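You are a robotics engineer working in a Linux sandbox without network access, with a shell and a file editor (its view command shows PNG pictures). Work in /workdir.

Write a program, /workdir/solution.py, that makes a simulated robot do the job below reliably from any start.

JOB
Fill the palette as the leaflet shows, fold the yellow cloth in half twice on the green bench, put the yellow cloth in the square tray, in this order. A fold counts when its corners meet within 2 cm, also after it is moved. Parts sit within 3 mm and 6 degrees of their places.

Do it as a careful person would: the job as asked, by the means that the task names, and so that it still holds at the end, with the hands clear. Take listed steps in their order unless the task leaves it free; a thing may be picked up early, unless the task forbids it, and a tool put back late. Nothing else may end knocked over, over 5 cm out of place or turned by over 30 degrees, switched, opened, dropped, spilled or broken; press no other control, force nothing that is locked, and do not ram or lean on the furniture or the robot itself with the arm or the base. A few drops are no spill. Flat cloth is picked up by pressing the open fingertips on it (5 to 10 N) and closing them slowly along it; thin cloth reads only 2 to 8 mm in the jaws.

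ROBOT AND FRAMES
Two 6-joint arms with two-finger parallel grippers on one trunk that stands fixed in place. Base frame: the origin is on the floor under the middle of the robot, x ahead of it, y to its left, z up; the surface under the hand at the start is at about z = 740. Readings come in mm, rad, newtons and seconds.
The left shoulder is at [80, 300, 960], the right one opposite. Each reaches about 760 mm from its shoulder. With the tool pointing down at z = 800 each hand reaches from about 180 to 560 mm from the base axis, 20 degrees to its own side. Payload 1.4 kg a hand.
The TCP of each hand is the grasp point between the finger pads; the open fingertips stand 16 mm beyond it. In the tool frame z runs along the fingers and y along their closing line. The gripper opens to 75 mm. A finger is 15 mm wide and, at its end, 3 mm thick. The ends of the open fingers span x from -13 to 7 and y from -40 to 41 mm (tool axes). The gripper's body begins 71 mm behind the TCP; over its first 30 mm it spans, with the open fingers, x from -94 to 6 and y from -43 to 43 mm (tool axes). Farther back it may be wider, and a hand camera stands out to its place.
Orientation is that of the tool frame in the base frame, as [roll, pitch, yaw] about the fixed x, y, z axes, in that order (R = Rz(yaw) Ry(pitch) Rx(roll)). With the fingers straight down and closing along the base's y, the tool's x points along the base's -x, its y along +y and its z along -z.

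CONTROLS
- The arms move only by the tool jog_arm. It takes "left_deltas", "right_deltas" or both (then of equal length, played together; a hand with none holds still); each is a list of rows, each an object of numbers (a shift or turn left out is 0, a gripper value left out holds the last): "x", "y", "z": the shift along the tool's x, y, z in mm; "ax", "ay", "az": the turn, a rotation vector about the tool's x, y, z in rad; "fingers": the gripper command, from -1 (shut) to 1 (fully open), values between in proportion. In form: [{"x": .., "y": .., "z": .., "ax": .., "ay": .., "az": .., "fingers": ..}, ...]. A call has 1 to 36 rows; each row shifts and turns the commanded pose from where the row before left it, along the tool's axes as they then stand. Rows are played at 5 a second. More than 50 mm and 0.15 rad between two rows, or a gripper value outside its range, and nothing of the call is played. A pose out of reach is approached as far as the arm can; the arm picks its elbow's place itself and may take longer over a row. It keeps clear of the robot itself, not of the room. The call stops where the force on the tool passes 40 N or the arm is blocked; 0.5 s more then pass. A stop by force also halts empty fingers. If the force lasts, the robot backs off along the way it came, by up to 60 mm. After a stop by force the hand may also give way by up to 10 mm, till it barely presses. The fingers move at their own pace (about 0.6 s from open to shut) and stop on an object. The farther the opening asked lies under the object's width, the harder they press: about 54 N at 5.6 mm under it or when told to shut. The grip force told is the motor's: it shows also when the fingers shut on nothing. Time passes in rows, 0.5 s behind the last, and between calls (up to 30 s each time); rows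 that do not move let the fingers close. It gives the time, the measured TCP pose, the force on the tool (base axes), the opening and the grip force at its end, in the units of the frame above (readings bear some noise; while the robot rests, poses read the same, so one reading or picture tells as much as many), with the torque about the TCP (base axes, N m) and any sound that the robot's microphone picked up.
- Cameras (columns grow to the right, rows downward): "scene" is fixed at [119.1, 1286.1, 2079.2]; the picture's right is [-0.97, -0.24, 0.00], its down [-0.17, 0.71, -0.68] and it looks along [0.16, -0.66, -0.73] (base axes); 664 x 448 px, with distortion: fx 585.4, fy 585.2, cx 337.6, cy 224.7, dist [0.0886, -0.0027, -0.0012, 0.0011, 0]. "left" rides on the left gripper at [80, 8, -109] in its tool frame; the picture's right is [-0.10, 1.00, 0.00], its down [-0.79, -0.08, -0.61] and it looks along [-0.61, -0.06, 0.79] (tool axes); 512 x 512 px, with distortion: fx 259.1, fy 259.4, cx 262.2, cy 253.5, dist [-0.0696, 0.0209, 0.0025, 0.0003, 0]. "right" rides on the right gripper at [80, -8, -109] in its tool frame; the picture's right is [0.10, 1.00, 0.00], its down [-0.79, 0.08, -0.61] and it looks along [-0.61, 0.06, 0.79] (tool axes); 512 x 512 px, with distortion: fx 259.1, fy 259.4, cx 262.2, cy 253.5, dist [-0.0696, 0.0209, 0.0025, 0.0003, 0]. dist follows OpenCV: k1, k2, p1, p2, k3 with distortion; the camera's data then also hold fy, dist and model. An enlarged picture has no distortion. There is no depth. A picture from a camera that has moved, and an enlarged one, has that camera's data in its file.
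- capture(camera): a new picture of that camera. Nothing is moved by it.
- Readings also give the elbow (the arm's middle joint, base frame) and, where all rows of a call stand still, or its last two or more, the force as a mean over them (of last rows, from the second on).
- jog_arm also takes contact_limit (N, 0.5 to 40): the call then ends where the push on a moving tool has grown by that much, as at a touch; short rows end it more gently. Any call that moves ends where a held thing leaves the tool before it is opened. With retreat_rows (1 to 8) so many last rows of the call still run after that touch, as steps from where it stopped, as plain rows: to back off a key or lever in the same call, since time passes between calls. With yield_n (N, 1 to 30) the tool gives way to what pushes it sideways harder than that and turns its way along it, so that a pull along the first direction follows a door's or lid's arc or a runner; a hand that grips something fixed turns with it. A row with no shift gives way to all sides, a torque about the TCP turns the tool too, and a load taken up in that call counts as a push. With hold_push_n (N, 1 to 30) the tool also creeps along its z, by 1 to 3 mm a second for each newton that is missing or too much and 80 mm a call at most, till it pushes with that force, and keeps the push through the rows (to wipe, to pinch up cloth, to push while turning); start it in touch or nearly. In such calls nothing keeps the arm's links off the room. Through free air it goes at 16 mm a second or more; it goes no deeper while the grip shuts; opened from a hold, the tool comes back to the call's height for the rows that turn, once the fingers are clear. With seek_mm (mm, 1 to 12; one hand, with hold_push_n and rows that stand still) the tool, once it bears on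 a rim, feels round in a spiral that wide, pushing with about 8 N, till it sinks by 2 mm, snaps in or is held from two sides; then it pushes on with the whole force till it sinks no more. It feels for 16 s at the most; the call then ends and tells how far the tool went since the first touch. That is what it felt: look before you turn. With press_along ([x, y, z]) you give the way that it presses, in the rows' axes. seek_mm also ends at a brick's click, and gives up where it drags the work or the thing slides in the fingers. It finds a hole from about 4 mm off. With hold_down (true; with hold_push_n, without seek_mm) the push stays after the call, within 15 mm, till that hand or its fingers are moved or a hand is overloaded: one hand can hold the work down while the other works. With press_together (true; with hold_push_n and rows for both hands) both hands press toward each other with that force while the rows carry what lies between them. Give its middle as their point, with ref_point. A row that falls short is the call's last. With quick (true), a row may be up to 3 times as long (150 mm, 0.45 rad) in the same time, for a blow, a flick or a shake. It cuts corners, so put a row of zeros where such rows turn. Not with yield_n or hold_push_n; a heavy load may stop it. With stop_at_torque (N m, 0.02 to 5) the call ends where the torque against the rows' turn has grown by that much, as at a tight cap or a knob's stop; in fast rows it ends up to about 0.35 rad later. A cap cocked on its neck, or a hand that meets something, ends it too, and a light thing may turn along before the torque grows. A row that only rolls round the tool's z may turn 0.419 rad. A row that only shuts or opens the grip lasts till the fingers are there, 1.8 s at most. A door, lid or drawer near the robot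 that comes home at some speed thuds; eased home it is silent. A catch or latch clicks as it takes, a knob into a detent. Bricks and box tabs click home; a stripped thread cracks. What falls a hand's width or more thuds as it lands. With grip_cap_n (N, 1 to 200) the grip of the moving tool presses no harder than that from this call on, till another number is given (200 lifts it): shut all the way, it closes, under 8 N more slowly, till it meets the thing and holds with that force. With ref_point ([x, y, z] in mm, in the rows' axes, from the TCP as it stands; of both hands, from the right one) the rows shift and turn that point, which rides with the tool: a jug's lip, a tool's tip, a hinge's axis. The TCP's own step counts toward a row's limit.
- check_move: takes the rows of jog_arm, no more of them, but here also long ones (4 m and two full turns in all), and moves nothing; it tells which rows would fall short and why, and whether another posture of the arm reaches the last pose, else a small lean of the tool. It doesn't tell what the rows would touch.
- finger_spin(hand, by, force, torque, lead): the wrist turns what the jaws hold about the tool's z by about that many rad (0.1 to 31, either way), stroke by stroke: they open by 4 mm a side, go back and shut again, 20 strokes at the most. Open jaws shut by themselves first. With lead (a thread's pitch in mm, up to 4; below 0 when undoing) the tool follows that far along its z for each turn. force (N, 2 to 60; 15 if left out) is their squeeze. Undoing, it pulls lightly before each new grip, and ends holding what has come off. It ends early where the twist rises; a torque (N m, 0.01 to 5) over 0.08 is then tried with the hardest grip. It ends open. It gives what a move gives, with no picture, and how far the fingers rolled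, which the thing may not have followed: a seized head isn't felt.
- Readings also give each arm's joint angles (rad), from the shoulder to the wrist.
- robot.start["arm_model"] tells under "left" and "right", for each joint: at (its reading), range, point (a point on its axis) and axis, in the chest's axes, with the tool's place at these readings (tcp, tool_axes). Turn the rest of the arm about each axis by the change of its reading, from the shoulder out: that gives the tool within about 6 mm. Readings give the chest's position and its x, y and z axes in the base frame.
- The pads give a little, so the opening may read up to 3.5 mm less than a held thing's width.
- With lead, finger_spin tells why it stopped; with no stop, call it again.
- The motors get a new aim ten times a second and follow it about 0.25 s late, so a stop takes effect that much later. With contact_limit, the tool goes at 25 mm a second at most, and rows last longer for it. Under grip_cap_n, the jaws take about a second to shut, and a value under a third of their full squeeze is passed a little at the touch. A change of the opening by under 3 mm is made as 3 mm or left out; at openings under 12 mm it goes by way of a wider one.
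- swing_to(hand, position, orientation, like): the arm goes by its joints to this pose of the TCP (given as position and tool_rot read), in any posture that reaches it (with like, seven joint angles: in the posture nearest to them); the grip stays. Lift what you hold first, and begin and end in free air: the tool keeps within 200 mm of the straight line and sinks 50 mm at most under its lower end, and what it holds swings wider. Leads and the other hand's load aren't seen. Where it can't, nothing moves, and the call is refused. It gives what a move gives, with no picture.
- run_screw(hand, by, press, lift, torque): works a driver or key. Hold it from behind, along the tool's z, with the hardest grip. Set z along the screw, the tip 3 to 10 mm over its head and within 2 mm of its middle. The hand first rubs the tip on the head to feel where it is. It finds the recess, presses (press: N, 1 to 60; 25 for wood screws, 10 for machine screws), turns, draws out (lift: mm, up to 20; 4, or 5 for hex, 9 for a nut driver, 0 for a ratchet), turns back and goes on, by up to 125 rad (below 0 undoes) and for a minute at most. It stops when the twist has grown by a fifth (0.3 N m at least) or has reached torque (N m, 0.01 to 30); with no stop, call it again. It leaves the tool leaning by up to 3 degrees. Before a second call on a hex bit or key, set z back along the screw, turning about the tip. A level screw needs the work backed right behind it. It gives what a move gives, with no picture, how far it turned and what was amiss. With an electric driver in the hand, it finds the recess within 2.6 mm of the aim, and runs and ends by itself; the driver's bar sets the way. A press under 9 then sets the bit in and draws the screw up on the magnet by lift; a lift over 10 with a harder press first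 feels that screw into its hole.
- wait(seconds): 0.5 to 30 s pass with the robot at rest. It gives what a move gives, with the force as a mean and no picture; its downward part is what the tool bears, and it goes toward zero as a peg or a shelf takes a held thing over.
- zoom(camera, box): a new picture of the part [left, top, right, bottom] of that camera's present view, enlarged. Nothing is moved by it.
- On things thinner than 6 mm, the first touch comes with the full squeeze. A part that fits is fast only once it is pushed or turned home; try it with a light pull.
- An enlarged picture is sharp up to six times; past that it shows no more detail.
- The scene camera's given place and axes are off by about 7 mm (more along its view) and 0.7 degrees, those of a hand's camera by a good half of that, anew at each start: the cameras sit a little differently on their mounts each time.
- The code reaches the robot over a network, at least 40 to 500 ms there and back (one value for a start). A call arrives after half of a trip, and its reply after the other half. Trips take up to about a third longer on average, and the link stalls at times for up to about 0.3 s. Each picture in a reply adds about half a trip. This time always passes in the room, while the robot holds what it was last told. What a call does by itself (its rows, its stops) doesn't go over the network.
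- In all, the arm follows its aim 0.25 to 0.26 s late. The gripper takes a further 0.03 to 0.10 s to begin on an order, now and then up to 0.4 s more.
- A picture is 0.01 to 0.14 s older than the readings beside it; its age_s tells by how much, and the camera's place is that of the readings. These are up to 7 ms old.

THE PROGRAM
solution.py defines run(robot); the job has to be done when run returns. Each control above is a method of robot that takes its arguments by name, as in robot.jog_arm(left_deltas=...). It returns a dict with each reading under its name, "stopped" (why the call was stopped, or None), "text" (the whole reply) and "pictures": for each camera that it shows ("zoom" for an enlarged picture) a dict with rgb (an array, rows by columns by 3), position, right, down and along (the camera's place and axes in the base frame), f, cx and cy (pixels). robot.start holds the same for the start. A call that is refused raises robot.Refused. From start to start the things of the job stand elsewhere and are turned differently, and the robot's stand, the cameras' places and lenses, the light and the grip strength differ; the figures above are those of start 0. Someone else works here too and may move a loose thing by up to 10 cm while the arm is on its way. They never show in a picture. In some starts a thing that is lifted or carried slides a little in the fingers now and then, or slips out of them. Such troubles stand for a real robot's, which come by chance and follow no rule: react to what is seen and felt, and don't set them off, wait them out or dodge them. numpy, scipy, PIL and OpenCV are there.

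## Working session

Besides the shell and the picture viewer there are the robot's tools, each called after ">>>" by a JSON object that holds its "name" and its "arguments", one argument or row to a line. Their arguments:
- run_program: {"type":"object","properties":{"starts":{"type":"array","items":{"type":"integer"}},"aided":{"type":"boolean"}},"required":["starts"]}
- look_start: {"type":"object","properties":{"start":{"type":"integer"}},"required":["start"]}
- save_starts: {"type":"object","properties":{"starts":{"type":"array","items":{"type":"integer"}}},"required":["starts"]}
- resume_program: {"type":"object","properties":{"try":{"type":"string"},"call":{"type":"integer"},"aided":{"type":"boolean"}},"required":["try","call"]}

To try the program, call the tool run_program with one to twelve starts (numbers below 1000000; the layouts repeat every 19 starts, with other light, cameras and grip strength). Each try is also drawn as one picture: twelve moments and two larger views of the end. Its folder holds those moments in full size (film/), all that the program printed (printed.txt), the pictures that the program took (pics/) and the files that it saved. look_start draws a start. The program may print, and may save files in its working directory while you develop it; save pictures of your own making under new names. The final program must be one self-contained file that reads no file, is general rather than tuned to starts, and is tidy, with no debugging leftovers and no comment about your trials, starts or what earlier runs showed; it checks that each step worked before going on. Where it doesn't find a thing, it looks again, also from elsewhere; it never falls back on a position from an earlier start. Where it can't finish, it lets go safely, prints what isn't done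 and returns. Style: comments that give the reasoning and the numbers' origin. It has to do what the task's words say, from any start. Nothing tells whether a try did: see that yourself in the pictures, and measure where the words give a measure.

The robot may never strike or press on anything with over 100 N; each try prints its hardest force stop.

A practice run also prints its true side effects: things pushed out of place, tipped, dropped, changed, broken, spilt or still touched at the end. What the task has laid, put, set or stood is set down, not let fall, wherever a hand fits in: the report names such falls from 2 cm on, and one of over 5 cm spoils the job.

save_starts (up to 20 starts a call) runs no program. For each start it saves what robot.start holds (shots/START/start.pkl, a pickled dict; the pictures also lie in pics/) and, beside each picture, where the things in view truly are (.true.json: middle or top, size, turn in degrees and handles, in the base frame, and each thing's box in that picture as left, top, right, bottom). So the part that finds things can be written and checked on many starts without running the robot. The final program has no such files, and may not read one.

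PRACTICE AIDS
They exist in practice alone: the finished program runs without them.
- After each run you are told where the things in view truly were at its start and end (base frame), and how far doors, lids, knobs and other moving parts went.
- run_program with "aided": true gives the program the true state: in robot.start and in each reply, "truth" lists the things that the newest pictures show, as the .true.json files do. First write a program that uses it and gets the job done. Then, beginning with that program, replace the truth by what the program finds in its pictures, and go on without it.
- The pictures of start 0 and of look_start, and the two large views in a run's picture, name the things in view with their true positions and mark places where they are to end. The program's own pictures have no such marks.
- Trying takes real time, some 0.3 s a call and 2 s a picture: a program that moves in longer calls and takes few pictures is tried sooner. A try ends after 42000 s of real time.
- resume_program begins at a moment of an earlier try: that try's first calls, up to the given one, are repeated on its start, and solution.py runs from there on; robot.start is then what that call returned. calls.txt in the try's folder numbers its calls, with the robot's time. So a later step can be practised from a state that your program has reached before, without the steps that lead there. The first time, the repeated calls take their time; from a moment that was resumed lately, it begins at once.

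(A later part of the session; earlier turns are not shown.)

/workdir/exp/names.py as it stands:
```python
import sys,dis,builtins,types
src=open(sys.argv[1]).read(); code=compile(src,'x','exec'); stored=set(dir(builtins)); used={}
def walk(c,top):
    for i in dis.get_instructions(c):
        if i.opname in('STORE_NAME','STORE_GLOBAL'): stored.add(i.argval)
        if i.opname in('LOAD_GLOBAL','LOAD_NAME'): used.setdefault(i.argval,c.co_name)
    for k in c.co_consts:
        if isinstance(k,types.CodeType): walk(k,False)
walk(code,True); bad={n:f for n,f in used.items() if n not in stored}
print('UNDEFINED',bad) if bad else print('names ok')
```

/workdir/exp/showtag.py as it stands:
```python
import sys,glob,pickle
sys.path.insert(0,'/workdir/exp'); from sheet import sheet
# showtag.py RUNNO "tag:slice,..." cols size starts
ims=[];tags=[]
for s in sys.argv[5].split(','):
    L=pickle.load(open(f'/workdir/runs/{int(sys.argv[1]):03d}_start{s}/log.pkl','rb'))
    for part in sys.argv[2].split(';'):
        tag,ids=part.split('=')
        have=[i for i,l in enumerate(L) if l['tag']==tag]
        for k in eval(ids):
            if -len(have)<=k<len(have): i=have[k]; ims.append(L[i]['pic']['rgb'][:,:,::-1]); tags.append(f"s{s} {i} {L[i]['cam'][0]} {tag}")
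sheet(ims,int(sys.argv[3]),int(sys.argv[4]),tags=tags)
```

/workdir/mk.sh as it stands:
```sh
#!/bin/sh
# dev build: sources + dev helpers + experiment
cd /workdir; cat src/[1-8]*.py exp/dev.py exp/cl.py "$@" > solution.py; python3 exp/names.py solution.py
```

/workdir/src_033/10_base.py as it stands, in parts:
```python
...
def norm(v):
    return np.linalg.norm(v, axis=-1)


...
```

```bash
cd /workdir; for d in runs/033_start{2,6,10,14,19,21,9} runs/034_start{13,4,28}; do echo "== $d"; sed -n '/^FOLD2/,$p' $d/notes.txt | grep -E "^FOLD|PLOUGH|lifted|wall|laid|TRAY|GATHER|gathered" | sed -e 's/held.*//' -e 's/ d \[/ d[/' | cut -c1-150; done
```

```text
== runs/033_start2
FOLD2 [[316, 165, 743], [319, 183, 741], [316, 177, 756], [311, 167, 741]] d[ 6 16 18 18 18 19] 0.27 761.0
  PLOUGH 44 slid [ 9.9 27.6 -0.5] w 9.2 lean 0.0 -0.07 [[11, 9, 0], [11, 9, 0], [11, 8, 0], [10, 9, 0]] 
  lifted [[326, 178, 743], [332, 196, 741], [330, 191, 754], [322, 180, 741]] d[ 5 14 17 19 19 19] 0.25 768.0
  wall [[301, -102, 743], [308, -87, 746], [303, -97, 755], [296, -100, 741]] d[ 6 13 14 16 17 18] 0.21 818.0
  laid [[306, -224, 748], [312, -219, 755], [306, -230, 762], [302, -224, 746]] d[ 4 10 14 14 15 18] 0.24 784.0
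TRAY [[306, -224, 748], [312, -220, 755], [305, -231, 761], [303, -224, 746]] d[ 4 10 13 14 15 17] 0.26 767.0
== runs/033_start6
FOLD2 [[295, 167, 741], [299, 177, 742], [296, 171, 755], [346, 149, 741]] d[11 15 15 54 55 56] 0.25 763.0
  PLOUGH 44 slid [ 8.7 27.4 -1.6] w 10.2 lean 0.0 -0.06 [[-4, 5, 0], [-5, 5, 0], [-2, 2, 0], [-1, 11, 0]] 
  lifted [[291, 175, 741], [294, 185, 742], [295, 173, 757], [345, 159, 741]] d[10 17 19 54 56 57] 0.24 772.0
  wall [[302, -96, 741], [306, -88, 742], [304, -101, 755], [353, -120, 741]] d[ 9 15 18 54 56 57] 0.22 819.0
  laid [[304, -223, 747], [306, -221, 753], [301, -238, 763], [301, -224, 746]] d[ 3  7  9 20 22 22] 0.24 784.0
TRAY [[304, -223, 747], [306, -221, 754], [301, -238, 763], [301, -224, 746]] d[ 3  8 10 20 22 22] 0.26 772.0
== runs/033_start10
FOLD2 [[304, 155, 742], [301, 206, 743], [303, 196, 755], [299, 154, 741]] d[ 5 16 43 44 51 52] 0.29 758.0
  PLOUGH 44 slid [ 6.8 25.7 -1.2] w 10.0 lean 0.0 -0.08 [[-3, 13, 0], [-3, 9, 0], [-5, 5, -1], [-3, 13, 0]] 
  lifted [[301, 165, 742], [300, 208, 744], [298, 192, 752], [297, 164, 741]] d[ 4 18 29 30 43 44] 0.26 775.0
  wall [[315, -116, 742], [313, -76, 744], [309, -90, 748], [311, -117, 741]] d[ 4 15 27 28 40 41] 0.23 822.0
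  laid [[319, -234, 747], [319, -200, 758], [310, -217, 759], [317, -235, 746]] d[ 2 19 23 23 36 37] 0.27 785.0
TRAY [[319, -234, 747], [319, -200, 758], [310, -216, 758], [317, -235, 746]] d[ 2 18 23 24 36 37] 0.29 769.0
== runs/033_start14
FOLD2 [[335, 189, 741], [336, 212, 761], [341, 189, 765], [329, 180, 741]] d[11 24 25 28 30 38] 0.27 772.0
  PLOUGH 44 slid [ 5.1 14.7 -0.9] w 4.2 lean 0.0 -0.16 [[-7, -10, 0], [-10, -10, 0], [-8, -9, 2], [-6, -11, 0]] 
  PLOUGH 50 slid [ 5.2 15.8 -0.7] w 9.5 lean 0.0 -0.16 [[-5, -13, 0], [-8, -13, 0], [-6, -13, 0], [-4, -14, 0]] 
  lifted [[319, 168, 741], [311, 193, 759], [311, 176, 756], [315, 157, 741]] d[12 17 19 25 32 40] 0.22 778.0
  wall [[312, -117, 741], [300, -94, 757], [304, -110, 758], [311, -125, 741]] d[ 8 17 20 24 30 37] 0.2 827.0
  laid [[320, -240, 747], [304, -221, 768], [299, -241, 767], [299, -239, 752]] d[15 21 22 25 29 33] 0.22 788.0
TRAY [[320, -238, 747], [303, -219, 767], [299, -238, 766], [299, -237, 752]] d[14 19 22 24 28 32] 0.25 775.0
== runs/033_start19
FOLD2 [[279, 157, 741], [284, 169, 760], [281, 137, 752], [294, 163, 741]] d[16 22 23 23 31 33] 0.26 768.0
  PLOUGH 44 slid [ 5.1 26.7 -0.7] w 11.8 lean 0.0 0.0 [[-8, 1, 0], [-8, 2, 0], [-6, 3, -1], [-8, 2, 0]] 
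  lifted [[272, 156, 741], [274, 172, 755], [275, 141, 753], [285, 165, 741]] d[16 19 19 21 29 31] 0.23 775.0
  wall [[287, -105, 741], [293, -95, 757], [286, -121, 753], [302, -99, 741]] d[16 19 20 20 27 30] 0.21 822.0
  laid [[287, -232, 746], [290, -225, 761], [282, -253, 762], [303, -224, 746]] d[17 18 20 27 29 39] 0.24 787.0
TRAY [[287, -232, 746], [290, -225, 760], [282, -253, 762], [303, -224, 746]] d[16 18 19 27 29 39] 0.26 771.0
== runs/033_start21
FOLD2 [[288, 158, 748], [314, 184, 746], [302, 165, 760], [282, 154, 746]] d[ 7 20 26 27 37 44] 0.27 770.0
  PLOUGH 44 slid [ 4.6 25.9 -0.6] w 9.1 lean 0.0 0.0 [[-20, -15, -1], [-30, -10, 0], [-23, -10, 2], [-19, -14, -1]] 
  lifted [[262, 148, 746], [282, 184, 747], [285, 165, 755], [262, 145, 742]] d[ 5 21 30 33 41 44] 0.25 772.0
  wall [[291, -113, 746], [317, -88, 745], [308, -108, 748], [290, -116, 742]] d[ 5 18 21 22 36 39] 0.22 824.0
  laid [[296, -233, 750], [320, -218, 755], [310, -244, 762], [297, -234, 748]] d[ 2 21 22 29 29 29] 0.25 786.0
TRAY [[296, -233, 750], [320, -218, 754], [311, -244, 762], [297, -234, 748]] d[ 2 22 22 29 29 29] 0.27 773.0
== runs/033_start9
FOLD2 [[276, 147, 741], [316, 171, 741], [305, 139, 775], [306, 144, 741]] d[29 30 34 45 47 48] 0.24 779.0
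  PLOUGH 44 slid [ 2.5 10.7  1.5] w 10.5 lean 0.0 0.0 [[-10, -11, 0], [-14, -10, 0], [-8, -9, 2], [-10, -7, 0]] 
  lifted [[267, 137, 741], [297, 168, 741], [297, 132, 762], [297, 137, 741]] d[22 30 31 37 42 43] 0.23 780.0
  wall [[313, -106, 741], [344, -78, 741], [340, -108, 757], [343, -110, 741]] d[16 30 31 32 34 42] 0.21 815.0
  laid [[316, -230, 746], [322, -200, 752], [311, -216, 752], [346, -235, 746]] d[16 19 30 31 40 43] 0.27 776.0
TRAY [[316, -230, 746], [322, -200, 752], [310, -216, 751], [346, -235, 746]] d[16 20 30 31 41 43] 0.29 770.0
== runs/034_start13
FOLD2 [[255, 195, 741], [246, 209, 748], [268, 194, 746], [281, 195, 741]] d[14 14 18 26 27 38] 0.28 761.0
  gathered [[261, 170, 750], [283, 188, 779], [291, 172, 770], [285, 174, 745]] d[20 25 26 36 37 41] 0.26 780.0
GATHER [[257, 189, 747], [248, 205, 751], [266, 189, 750], [281, 186, 741]] d[ 9 18 19 24 25 39] 0.29 761.0
  PLOUGH 46 slid [ 4.3 29.3  1.3] w 7.7 lean 0.0 0.07 [[-19, -14, -2], [-23, -19, 0], [-18, -14, -2], [-16, -5, 0]] 
  lifted [[238, 176, 744], [225, 187, 747], [241, 163, 747], [265, 181, 741]] d[14 17 28 29 31 41] 0.26 771.0
  wall [[279, -97, 742], [269, -88, 748], [278, -120, 746], [307, -97, 741]] d[15 23 28 33 37 40] 0.23 826.0
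  laid [[277, -223, 748], [270, -219, 752], [275, -254, 751], [305, -222, 746]] d[ 9 28 31 35 36 44] 0.25 790.0
TRAY [[277, -222, 748], [270, -219, 752], [275, -253, 751], [305, -222, 746]] d[ 9 28 31 34 36 43] 0.29 767.0
== runs/034_start4
FOLD2 [[255, 103, 751], [253, 102, 754], [275, 97, 752], [274, 104, 741]] d[ 4 13 21 21 23 25] 0.27 768.0
  gathered [[269, 76, 760], [277, 88, 764], [281, 75, 762], [278, 75, 743]] d[12 14 15 19 19 25] 0.24 774.0
GATHER [[261, 83, 758], [260, 89, 760], [273, 81, 757], [277, 88, 746]] d[ 6 12 14 16 21 22] 0.27 769.0
  PLOUGH 46 slid [ 1.6 24.1 -3.5] w 4.2 lean 0.0 0.07 [[3, 10, -2], [3, 8, -2], [5, 5, -2], [5, 9, -2]] 
  PLOUGH 52 slid [ 2.3 26.3 -3.7] w 4.5 lean 0.0 0.07 [[-14, -9, -4], [-15, -11, -4], [-9, -9, -3], [-12, -7, -1]] 
== runs/034_start28
FOLD2 [[233, 133, 741], [242, 129, 751], [243, 99, 753], [267, 154, 741]] d[14 30 37 37 40 61] 0.29 764.0
  PLOUGH 46 slid [ 2.  26.6  0.5] w 9.9 lean 0.0 0.17 [[-9, -12, -2], [-10, -11, 1], [-3, -12, 1], [-12, -7, 0]] 
  lifted [[223, 123, 737], [232, 120, 752], [238, 85, 756], [255, 148, 741]] d[18 36 38 41 45 67] 0.27 775.0
  wall [[308, -78, 741], [312, -93, 751], [303, -128, 754], [347, -68, 741]] d[18 36 40 44 52 76] 0.25 819.0
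  laid [[310, -205, 748], [311, -224, 754], [298, -262, 758], [349, -199, 757]] d[20 40 40 46 59 81] 0.28 786.0
TRAY [[310, -205, 748], [310, -224, 754], [297, -262, 758], [349, -199, 757]] d[20 40 40 46 59 82] 0.3 770.0
```

```bash
cd /workdir; cat runs/032_start21/notes.txt | cut -c1-220 | head -90; sed -n 160,166p runs/034_start6/calls.txt | cut -c1-300
```

```text
START [[293, 165, 750], [282, -145, 746], [273, -149, 741], [285, 160, 755]] d [ 11  11 305 310 310 315] 0.51 762.0
TRIAL right [ 303.6 -154.   740. ] [ 306.4 -148.2  741.5] open 40 force 9 h 2 top 12 follow 0.0 lean 0.05 yaw -1 log 0
    pressed slid [-1.5  1.3 -0.8] tilt 2.7 w 39.8 F [-1.4 -1.   9.4] [[0, 0, 0], [-8, 0, -3], [0, 0, 0], [0, 0, 0]] log 1
    shut slid [-1.1  4.3 -0.8] tilt 4.5 w 23.7 F [-0.1 -1.2 11.1] [[-1, -3, 0], [-8, 5, 3], [3, 1, 2], [0, -3, 1]] log 1
    shut slid [-1.3  4.8 -0.7] tilt 7.4 w 13.0 F [ 0.2 -0.5 10.2] [[-2, -8, 0], [-6, 6, 7], [4, 5, 2], [-2, -8, 1]] log 2
    shut slid [-1.6  5.4 -1.1] tilt 13.1 w 4.4 F [ 0.4 -2.6 11.2] [[-4, -14, -1], [-4, 5, -1], [2, 17, 0], [-5, -13, 1]] log 3
    up slid [-5.1  6.8 22. ] tilt 12.6 w 4.2 F [ 1.   0.  -1.1] [[-5, -15, -1], [-9, 7, 21], [-2, 20, 21], [-5, -15, 1]] log 3
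    held [[26, -9, 9], [28, -2, 16]]
    after [[288, 150, 749], [270, -155, 753], [272, -153, 744], [280, 145, 756]] d [  9  12 298 300 303 306] 0.49 762.0
TRIAL right [ 408.8 -155.9  740. ] [ 409.2 -166.9  741.5] open 40 force 9 h 2 top 12 follow 0.0 lean 0.05 yaw -1 log 4
    pressed slid [-0.3 -0.8 -2.4] tilt 2.5 w 40.3 F [-2.4 -0.4  7.7] [[0, 0, 0], [-1, 0, -1], [0, 0, 0], [0, 0, 0]] log 5
    shut slid [-0.3 -0.5 -2.8] tilt 5.0 w 18.5 F [ 0.5 -0.2 10. ] [[7, -7, 1], [0, -16, -12], [-1, -16, -3], [6, -7, 1]] log 5
    shut slid [-0.1  0.8 -2.8] tilt 12.8 w 2.9 F [-0.9 -1.4  9.8] [[11, -16, 0], [11, -25, -12], [8, -26, -3], [10, -16, 0]] log 6
    up slid [-3.   4.  11.2] tilt 12.3 w 2.9 F [ 0.2 -0.4 -1.4] [[11, -16, 0], [12, -25, -12], [8, -26, -3], [10, -16, 0]] log 6
    held []
    after [[299, 133, 749], [273, -177, 744], [273, -175, 741], [290, 129, 756]] d [  4  12 305 307 309 311] 0.51 761.0
TRIAL left [309.4 168.2 740. ] [311.9 128.9 741.5] open 40 force 9 h 2 top 12 follow 0.0 lean 0.05 yaw -1 log 7
    pressed slid [ 1.9 -1.6  3.5] tilt 2.8 w 39.8 F [-0.4  2.4  9. ] [[-3, -6, 10], [0, 0, 0], [0, 0, 0], [-3, 1, -3]] log 8
    shut slid [ 2.8 -5.9  3.5] tilt 5.0 w 24.4 F [0.6 1.2 9.7] [[0, -11, 18], [1, 0, 0], [0, 0, 0], [5, -6, 7]] log 8
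    shut slid [ 2.5 -9.4  3.6] tilt 8.1 w 13.0 F [ 0.8  0.2 11.1] [[3, -23, 26], [-1, 2, -1], [-1, 2, 0], [6, -17, 14]] log 9
    shut slid [ 2.5 -9.3  4.2] tilt 14.0 w 3.6 F [0.7 0.3 9.6] [[0, -19, 25], [-3, 12, -1], [-3, 11, 0], [9, -14, 15]] log 10
    up slid [-1.8 -8.1 17.1] tilt 12.3 w 3.1 F [-0.6  0.3 -0.9] [[-4, -17, 38], [-4, 17, -1], [-4, 16, 0], [5, -12, 27]] log 10
    held [[12, 1, -15], [12, 3, -11]]
    after [[285, 134, 753], [269, -160, 743], [269, -160, 741], [282, 138, 750]] d [  2   6 295 295 298 298] 0.49 759.0
160 217.4 s jog_arm
161 218.3 s jog_arm
162 219.7 s jog_arm
163 221.9 s jog_arm
164 225.2 s jog_arm
165 229.8 s jog_arm
166 231.3 s jog_arm
```

```bash
cd /workdir; cat > exp/q1.py <<'E'
import re,glob,sys,numpy as np
np.set_printoptions(precision=0,suppress=True)
for r in sys.argv[1:]:
  for d in sorted(glob.glob(f'runs/{r}_start*')):
    try: L=open(d+'/notes.txt').read().split('\n')
    except: continue
    last=None;pair=[]
    for i,l in enumerate(L):
        if l.startswith('SEEN'): last=np.array(eval(l[5:l.index(' d ')])); 
        if l.startswith('PAIR'): pair.append(l[5:])
        if l.startswith('  back'):
            C=last; o=np.argsort(C[:,0]); n=C[o[:2]]; f=C[o[2:]]; n=n[np.argsort(-n[:,1])]; f=f[np.argsort(-f[:,1])]
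            u=(n[0]-n[1])*[1,1,0]; w=np.linalg.norm(u); u=u/w; v=np.array([u[1],-u[0],0])
            B=np.array(eval(l[7:l.index(' d ')])); H=B[np.argsort(B[:,2])[:2]]; H=H[np.argsort(-H[:,1])]
            print(d[5:],'near',n[0,:2],n[1,:2],'w %.0f'%w,'farL',np.array([(f[0]-n[0])@v-306,(f[0]-n[0])@u,f[0,2]-741]),'farR',np.array([(f[1]-n[1])@v-306,-(f[1]-n[1])@u,f[1,2]-741]),'hem',H[0],H[1], pair[-2][:50] if len(pair)>1 else '')
            break
E
python3 exp/q1.py 029 033 034
```

```text
029_start0 near [292  43] [ 319 -268] w 312 farL [ -3. -31.   0.] farR [1. 6. 8.] hem [322  29 741] [ 309 -276  741] 
029_start10 near [275 171] [ 274 -142] w 313 farL [ 4. -5.  0.] farR [7. 0. 4.] hem [305 163 750] [ 302 -141  743] 0 1 [(True, 1.5, 3, 5), (False, 0.8, 2, 11)]
029_start13 near [263 193] [ 272 -107] w 300 farL [2. 8. 1.] farR [9. 2. 0.] hem [309 209 752] [305 -98 745] 0 1 [(True, 1.5, 3, 4), (False, 1.5, 2, 6)]
029_start14 near [294 220] [284 -90] w 310 farL [-3. -9.  4.] farR [2. 8. 8.] hem [303 200 755] [ 293 -106  741] 
029_start16 near [303 186] [ 284 -107] w 294 farL [-18. -30.   0.] farR [  1. -24.   6.] hem [311 141 754] [ 302 -145  741] 0 1 [(False, 1.3, 3, 11), (True, 1.5, 2, 5)]
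029_start2 near [296 184] [ 299 -125] w 309 farL [  8. -10.   0.] farR [ 2.  3. 11.] hem [316 164 750] [ 278 -135  741] 
029_start21 near [286 183] [ 298 -128] w 311 farL [  8. -20.   0.] farR [ 3. 10.  8.] hem [287 160 756] [ 283 -143  741] 
029_start28 near [278 157] [ 320 -151] w 311 farL [  9. -30.   0.] farR [-20.  22.  21.] hem [304 152 759] [ 293 -152  741] 
029_start7 near [296 102] [ 295 -208] w 310 farL [-5. -7.  0.] farR [3. 0. 0.] hem [315  92 758] [ 294 -209  746] 1 -1 [(True, 1.5, 0, 4), (True, 1.2, 1, 53)]
029_start9 near [278 167] [ 311 -137] w 306 farL [  8. -38.   0.] farR [-43.  27.   0.] hem [284 159 757] [ 273 -146  741] 
033_start0 near [250 172] [ 281 -140] w 314 farL [ 12. -18.   1.] farR [-1.  6. 12.] hem [318 175 741] [ 279 -128  741] 
033_start10 near [299 208] [ 298 -105] w 313 farL [  5. -21.   0.] farR [-1.  6. 12.] hem [299 167 760] [ 289 -132  741] 
033_start14 near [297 231] [292 -82] w 313 farL [-10. -30.   0.] farR [5. 3. 6.] hem [327 200 751] [287 -93 741] 
033_start19 near [252 177] [ 278 -132] w 310 farL [-21. -70.   0.] farR [ 0. -2.  6.] hem [299 167 741] [ 292 -134  741] 
033_start2 near [293 204] [ 297 -107] w 311 farL [  6. -29.   0.] farR [-2.  6. 13.] hem [303 170 762] [ 287 -123  741] 
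033_start21 near [293 203] [ 301 -109] w 312 farL [  3. -24.   0.] farR [-0.  9. 11.] hem [290 169 760] [ 285 -133  741] 
033_start28 near [275 183] [ 304 -127] w 311 farL [ 10. -18.   0.] farR [-12.  14.  16.] hem [286 176 741] [ 289 -134  741] 
033_start4 near [283 127] [ 270 -179] w 306 farL [-5. -0.  8.] farR [4. 2. 0.] hem [316 119 741] [ 297 -184  747] 0 1 [(False, 0.4, 3, 15), (True, 1.5, 2, 9)]
033_start6 near [293 186] [ 302 -124] w 310 farL [  9. -14.   0.] farR [ 1. 10.  4.] hem [332 168 741] [ 285 -134  741] 
033_start9 near [296 207] [ 295 -104] w 311 farL [ 10. -11.   2.] farR [ 2. 12.  8.] hem [291 174 741] [ 281 -134  741] 
034_start0 near [247 184] [ 284 -124] w 310 farL [  6. -25.   0.] farR [3. 6. 9.] hem [291 181 752] [ 286 -127  742] 0 1 [(True, 1.5, 3, 1), (False, 1.1, 2, 14)]
034_start10 near [327 123] [460 -87] w 249 farL [-74. -65.   0.] farR [-174.   99.    0.] hem [319  91 754] [ 434 -193  741] 0 1 [(True, 1.5, 3, 3), (True, 1.0, 2, 21)]
034_start13 near [299 228] [273 -87] w 316 farL [ 2. -1.  1.] farR [ 9. -7.  2.] hem [288 207 755] [ 281 -105  746] 0 1 [(True, 1.3, 3, 4), (True, 1.5, 2, 6)]
034_start19 near [259 197] [ 278 -115] w 313 farL [ -4. -19.   0.] farR [3. 4. 6.] hem [286 168 755] [ 285 -137  742] 0 1 [(True, 1.5, 3, 3), (False, 1.1, 2, 11)]
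034_start2 near [296 208] [ 298 -104] w 312 farL [  8. -31.   0.] farR [-7. 10. 10.] hem [281 169 761] [ 274 -130  742] 1 1 [(True, 1.5, 3, 4), (False, 1.1, 2, 4)]
034_start21 near [292 178] [ 296 -123] w 301 farL [ -1. -13.  11.] farR [2. 7. 0.] hem [281 178 749] [ 274 -126  742] 0 1 [(False, 0.7, 3, 6), (True, 1.5, 2, 6)]
034_start28 near [282 188] [ 302 -121] w 310 farL [ 10. -26.   0.] farR [-11.  14.   4.] hem [269 169 741] [ 279 -140  741] 0 1 [(True, 1.5, 3, 7), (False, 1.3, 2, 7)]
034_start4 near [313 114] [ 327 -194] w 308 farL [-43.   0.   0.] farR [-77.  -3.   0.] hem [275 119 744] [ 280 -192  741] 0 1 [(False, 0.6, 3, 14), (True, 1.5, 2, 33)]
034_start6 near [287 199] [ 292 -110] w 309 farL [  9. -13.   6.] farR [ 5. 12.  7.] hem [279 181 741] [ 277 -128  741] 0 1 [(True, 1.5, 3, 7), (False, 1.3, 2, 10)]
034_start7 near [278 171] [ 341 -113] w 291 farL [ -4. -79.   0.] farR [-77.  59.   0.] hem [292 174 758] [ 281 -125  741] 0 1 [(True, 1.5, 3, 4), (False, 0.9, 2, 12)]
034_start9 near [280 187] [ 304 -122] w 310 farL [  8. -22.   0.] farR [-5. 15. 10.] hem [300 181 757] [ 281 -125  741] 0 1 [(True, 1.4, 3, 6), (False, 1.3, 2, 8)]
```

```bash
cd /workdir; ./mk.sh exp/e20.py; python3 exp/ortho.py 34 round1 "[2,3]" 480 640 -160 240 0.55 2 2,6,9,28
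```

```text
names ok
```

View /workdir/v/a.png

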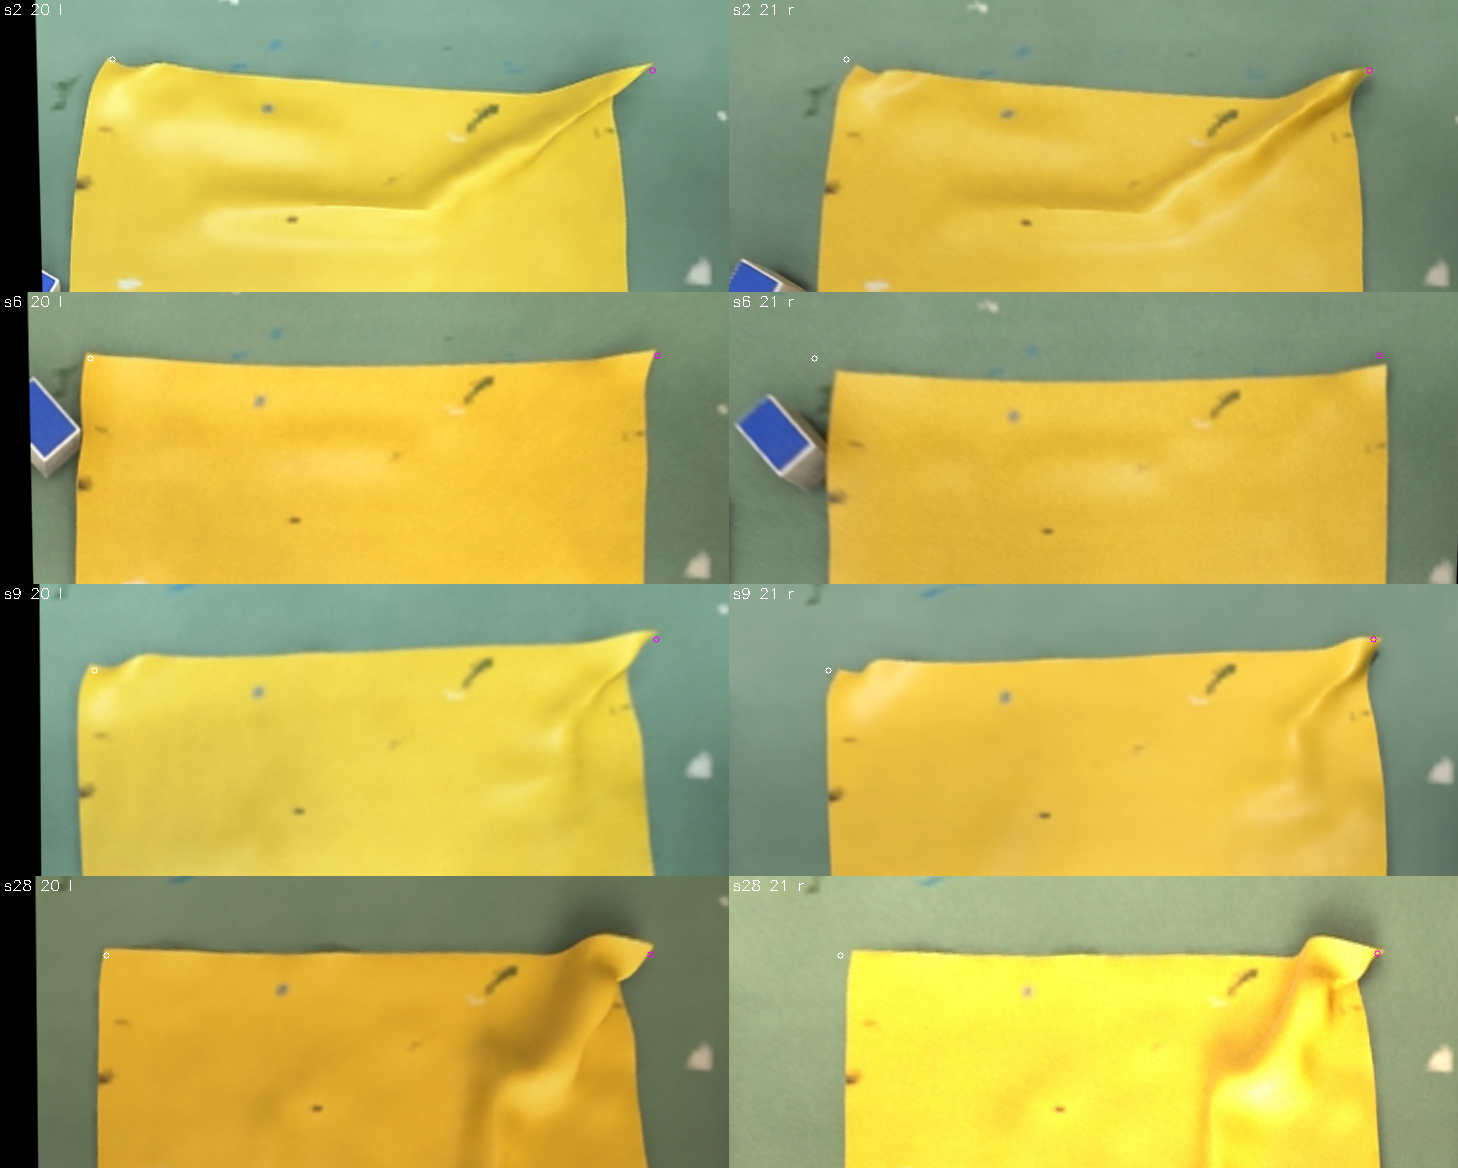

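```bash
cd /workdir; python3 exp/showtag.py 34 "fold2=[2,3,4];stack=[0,1]" 5 320 13,4,7,6
```

```text
(no output)
```

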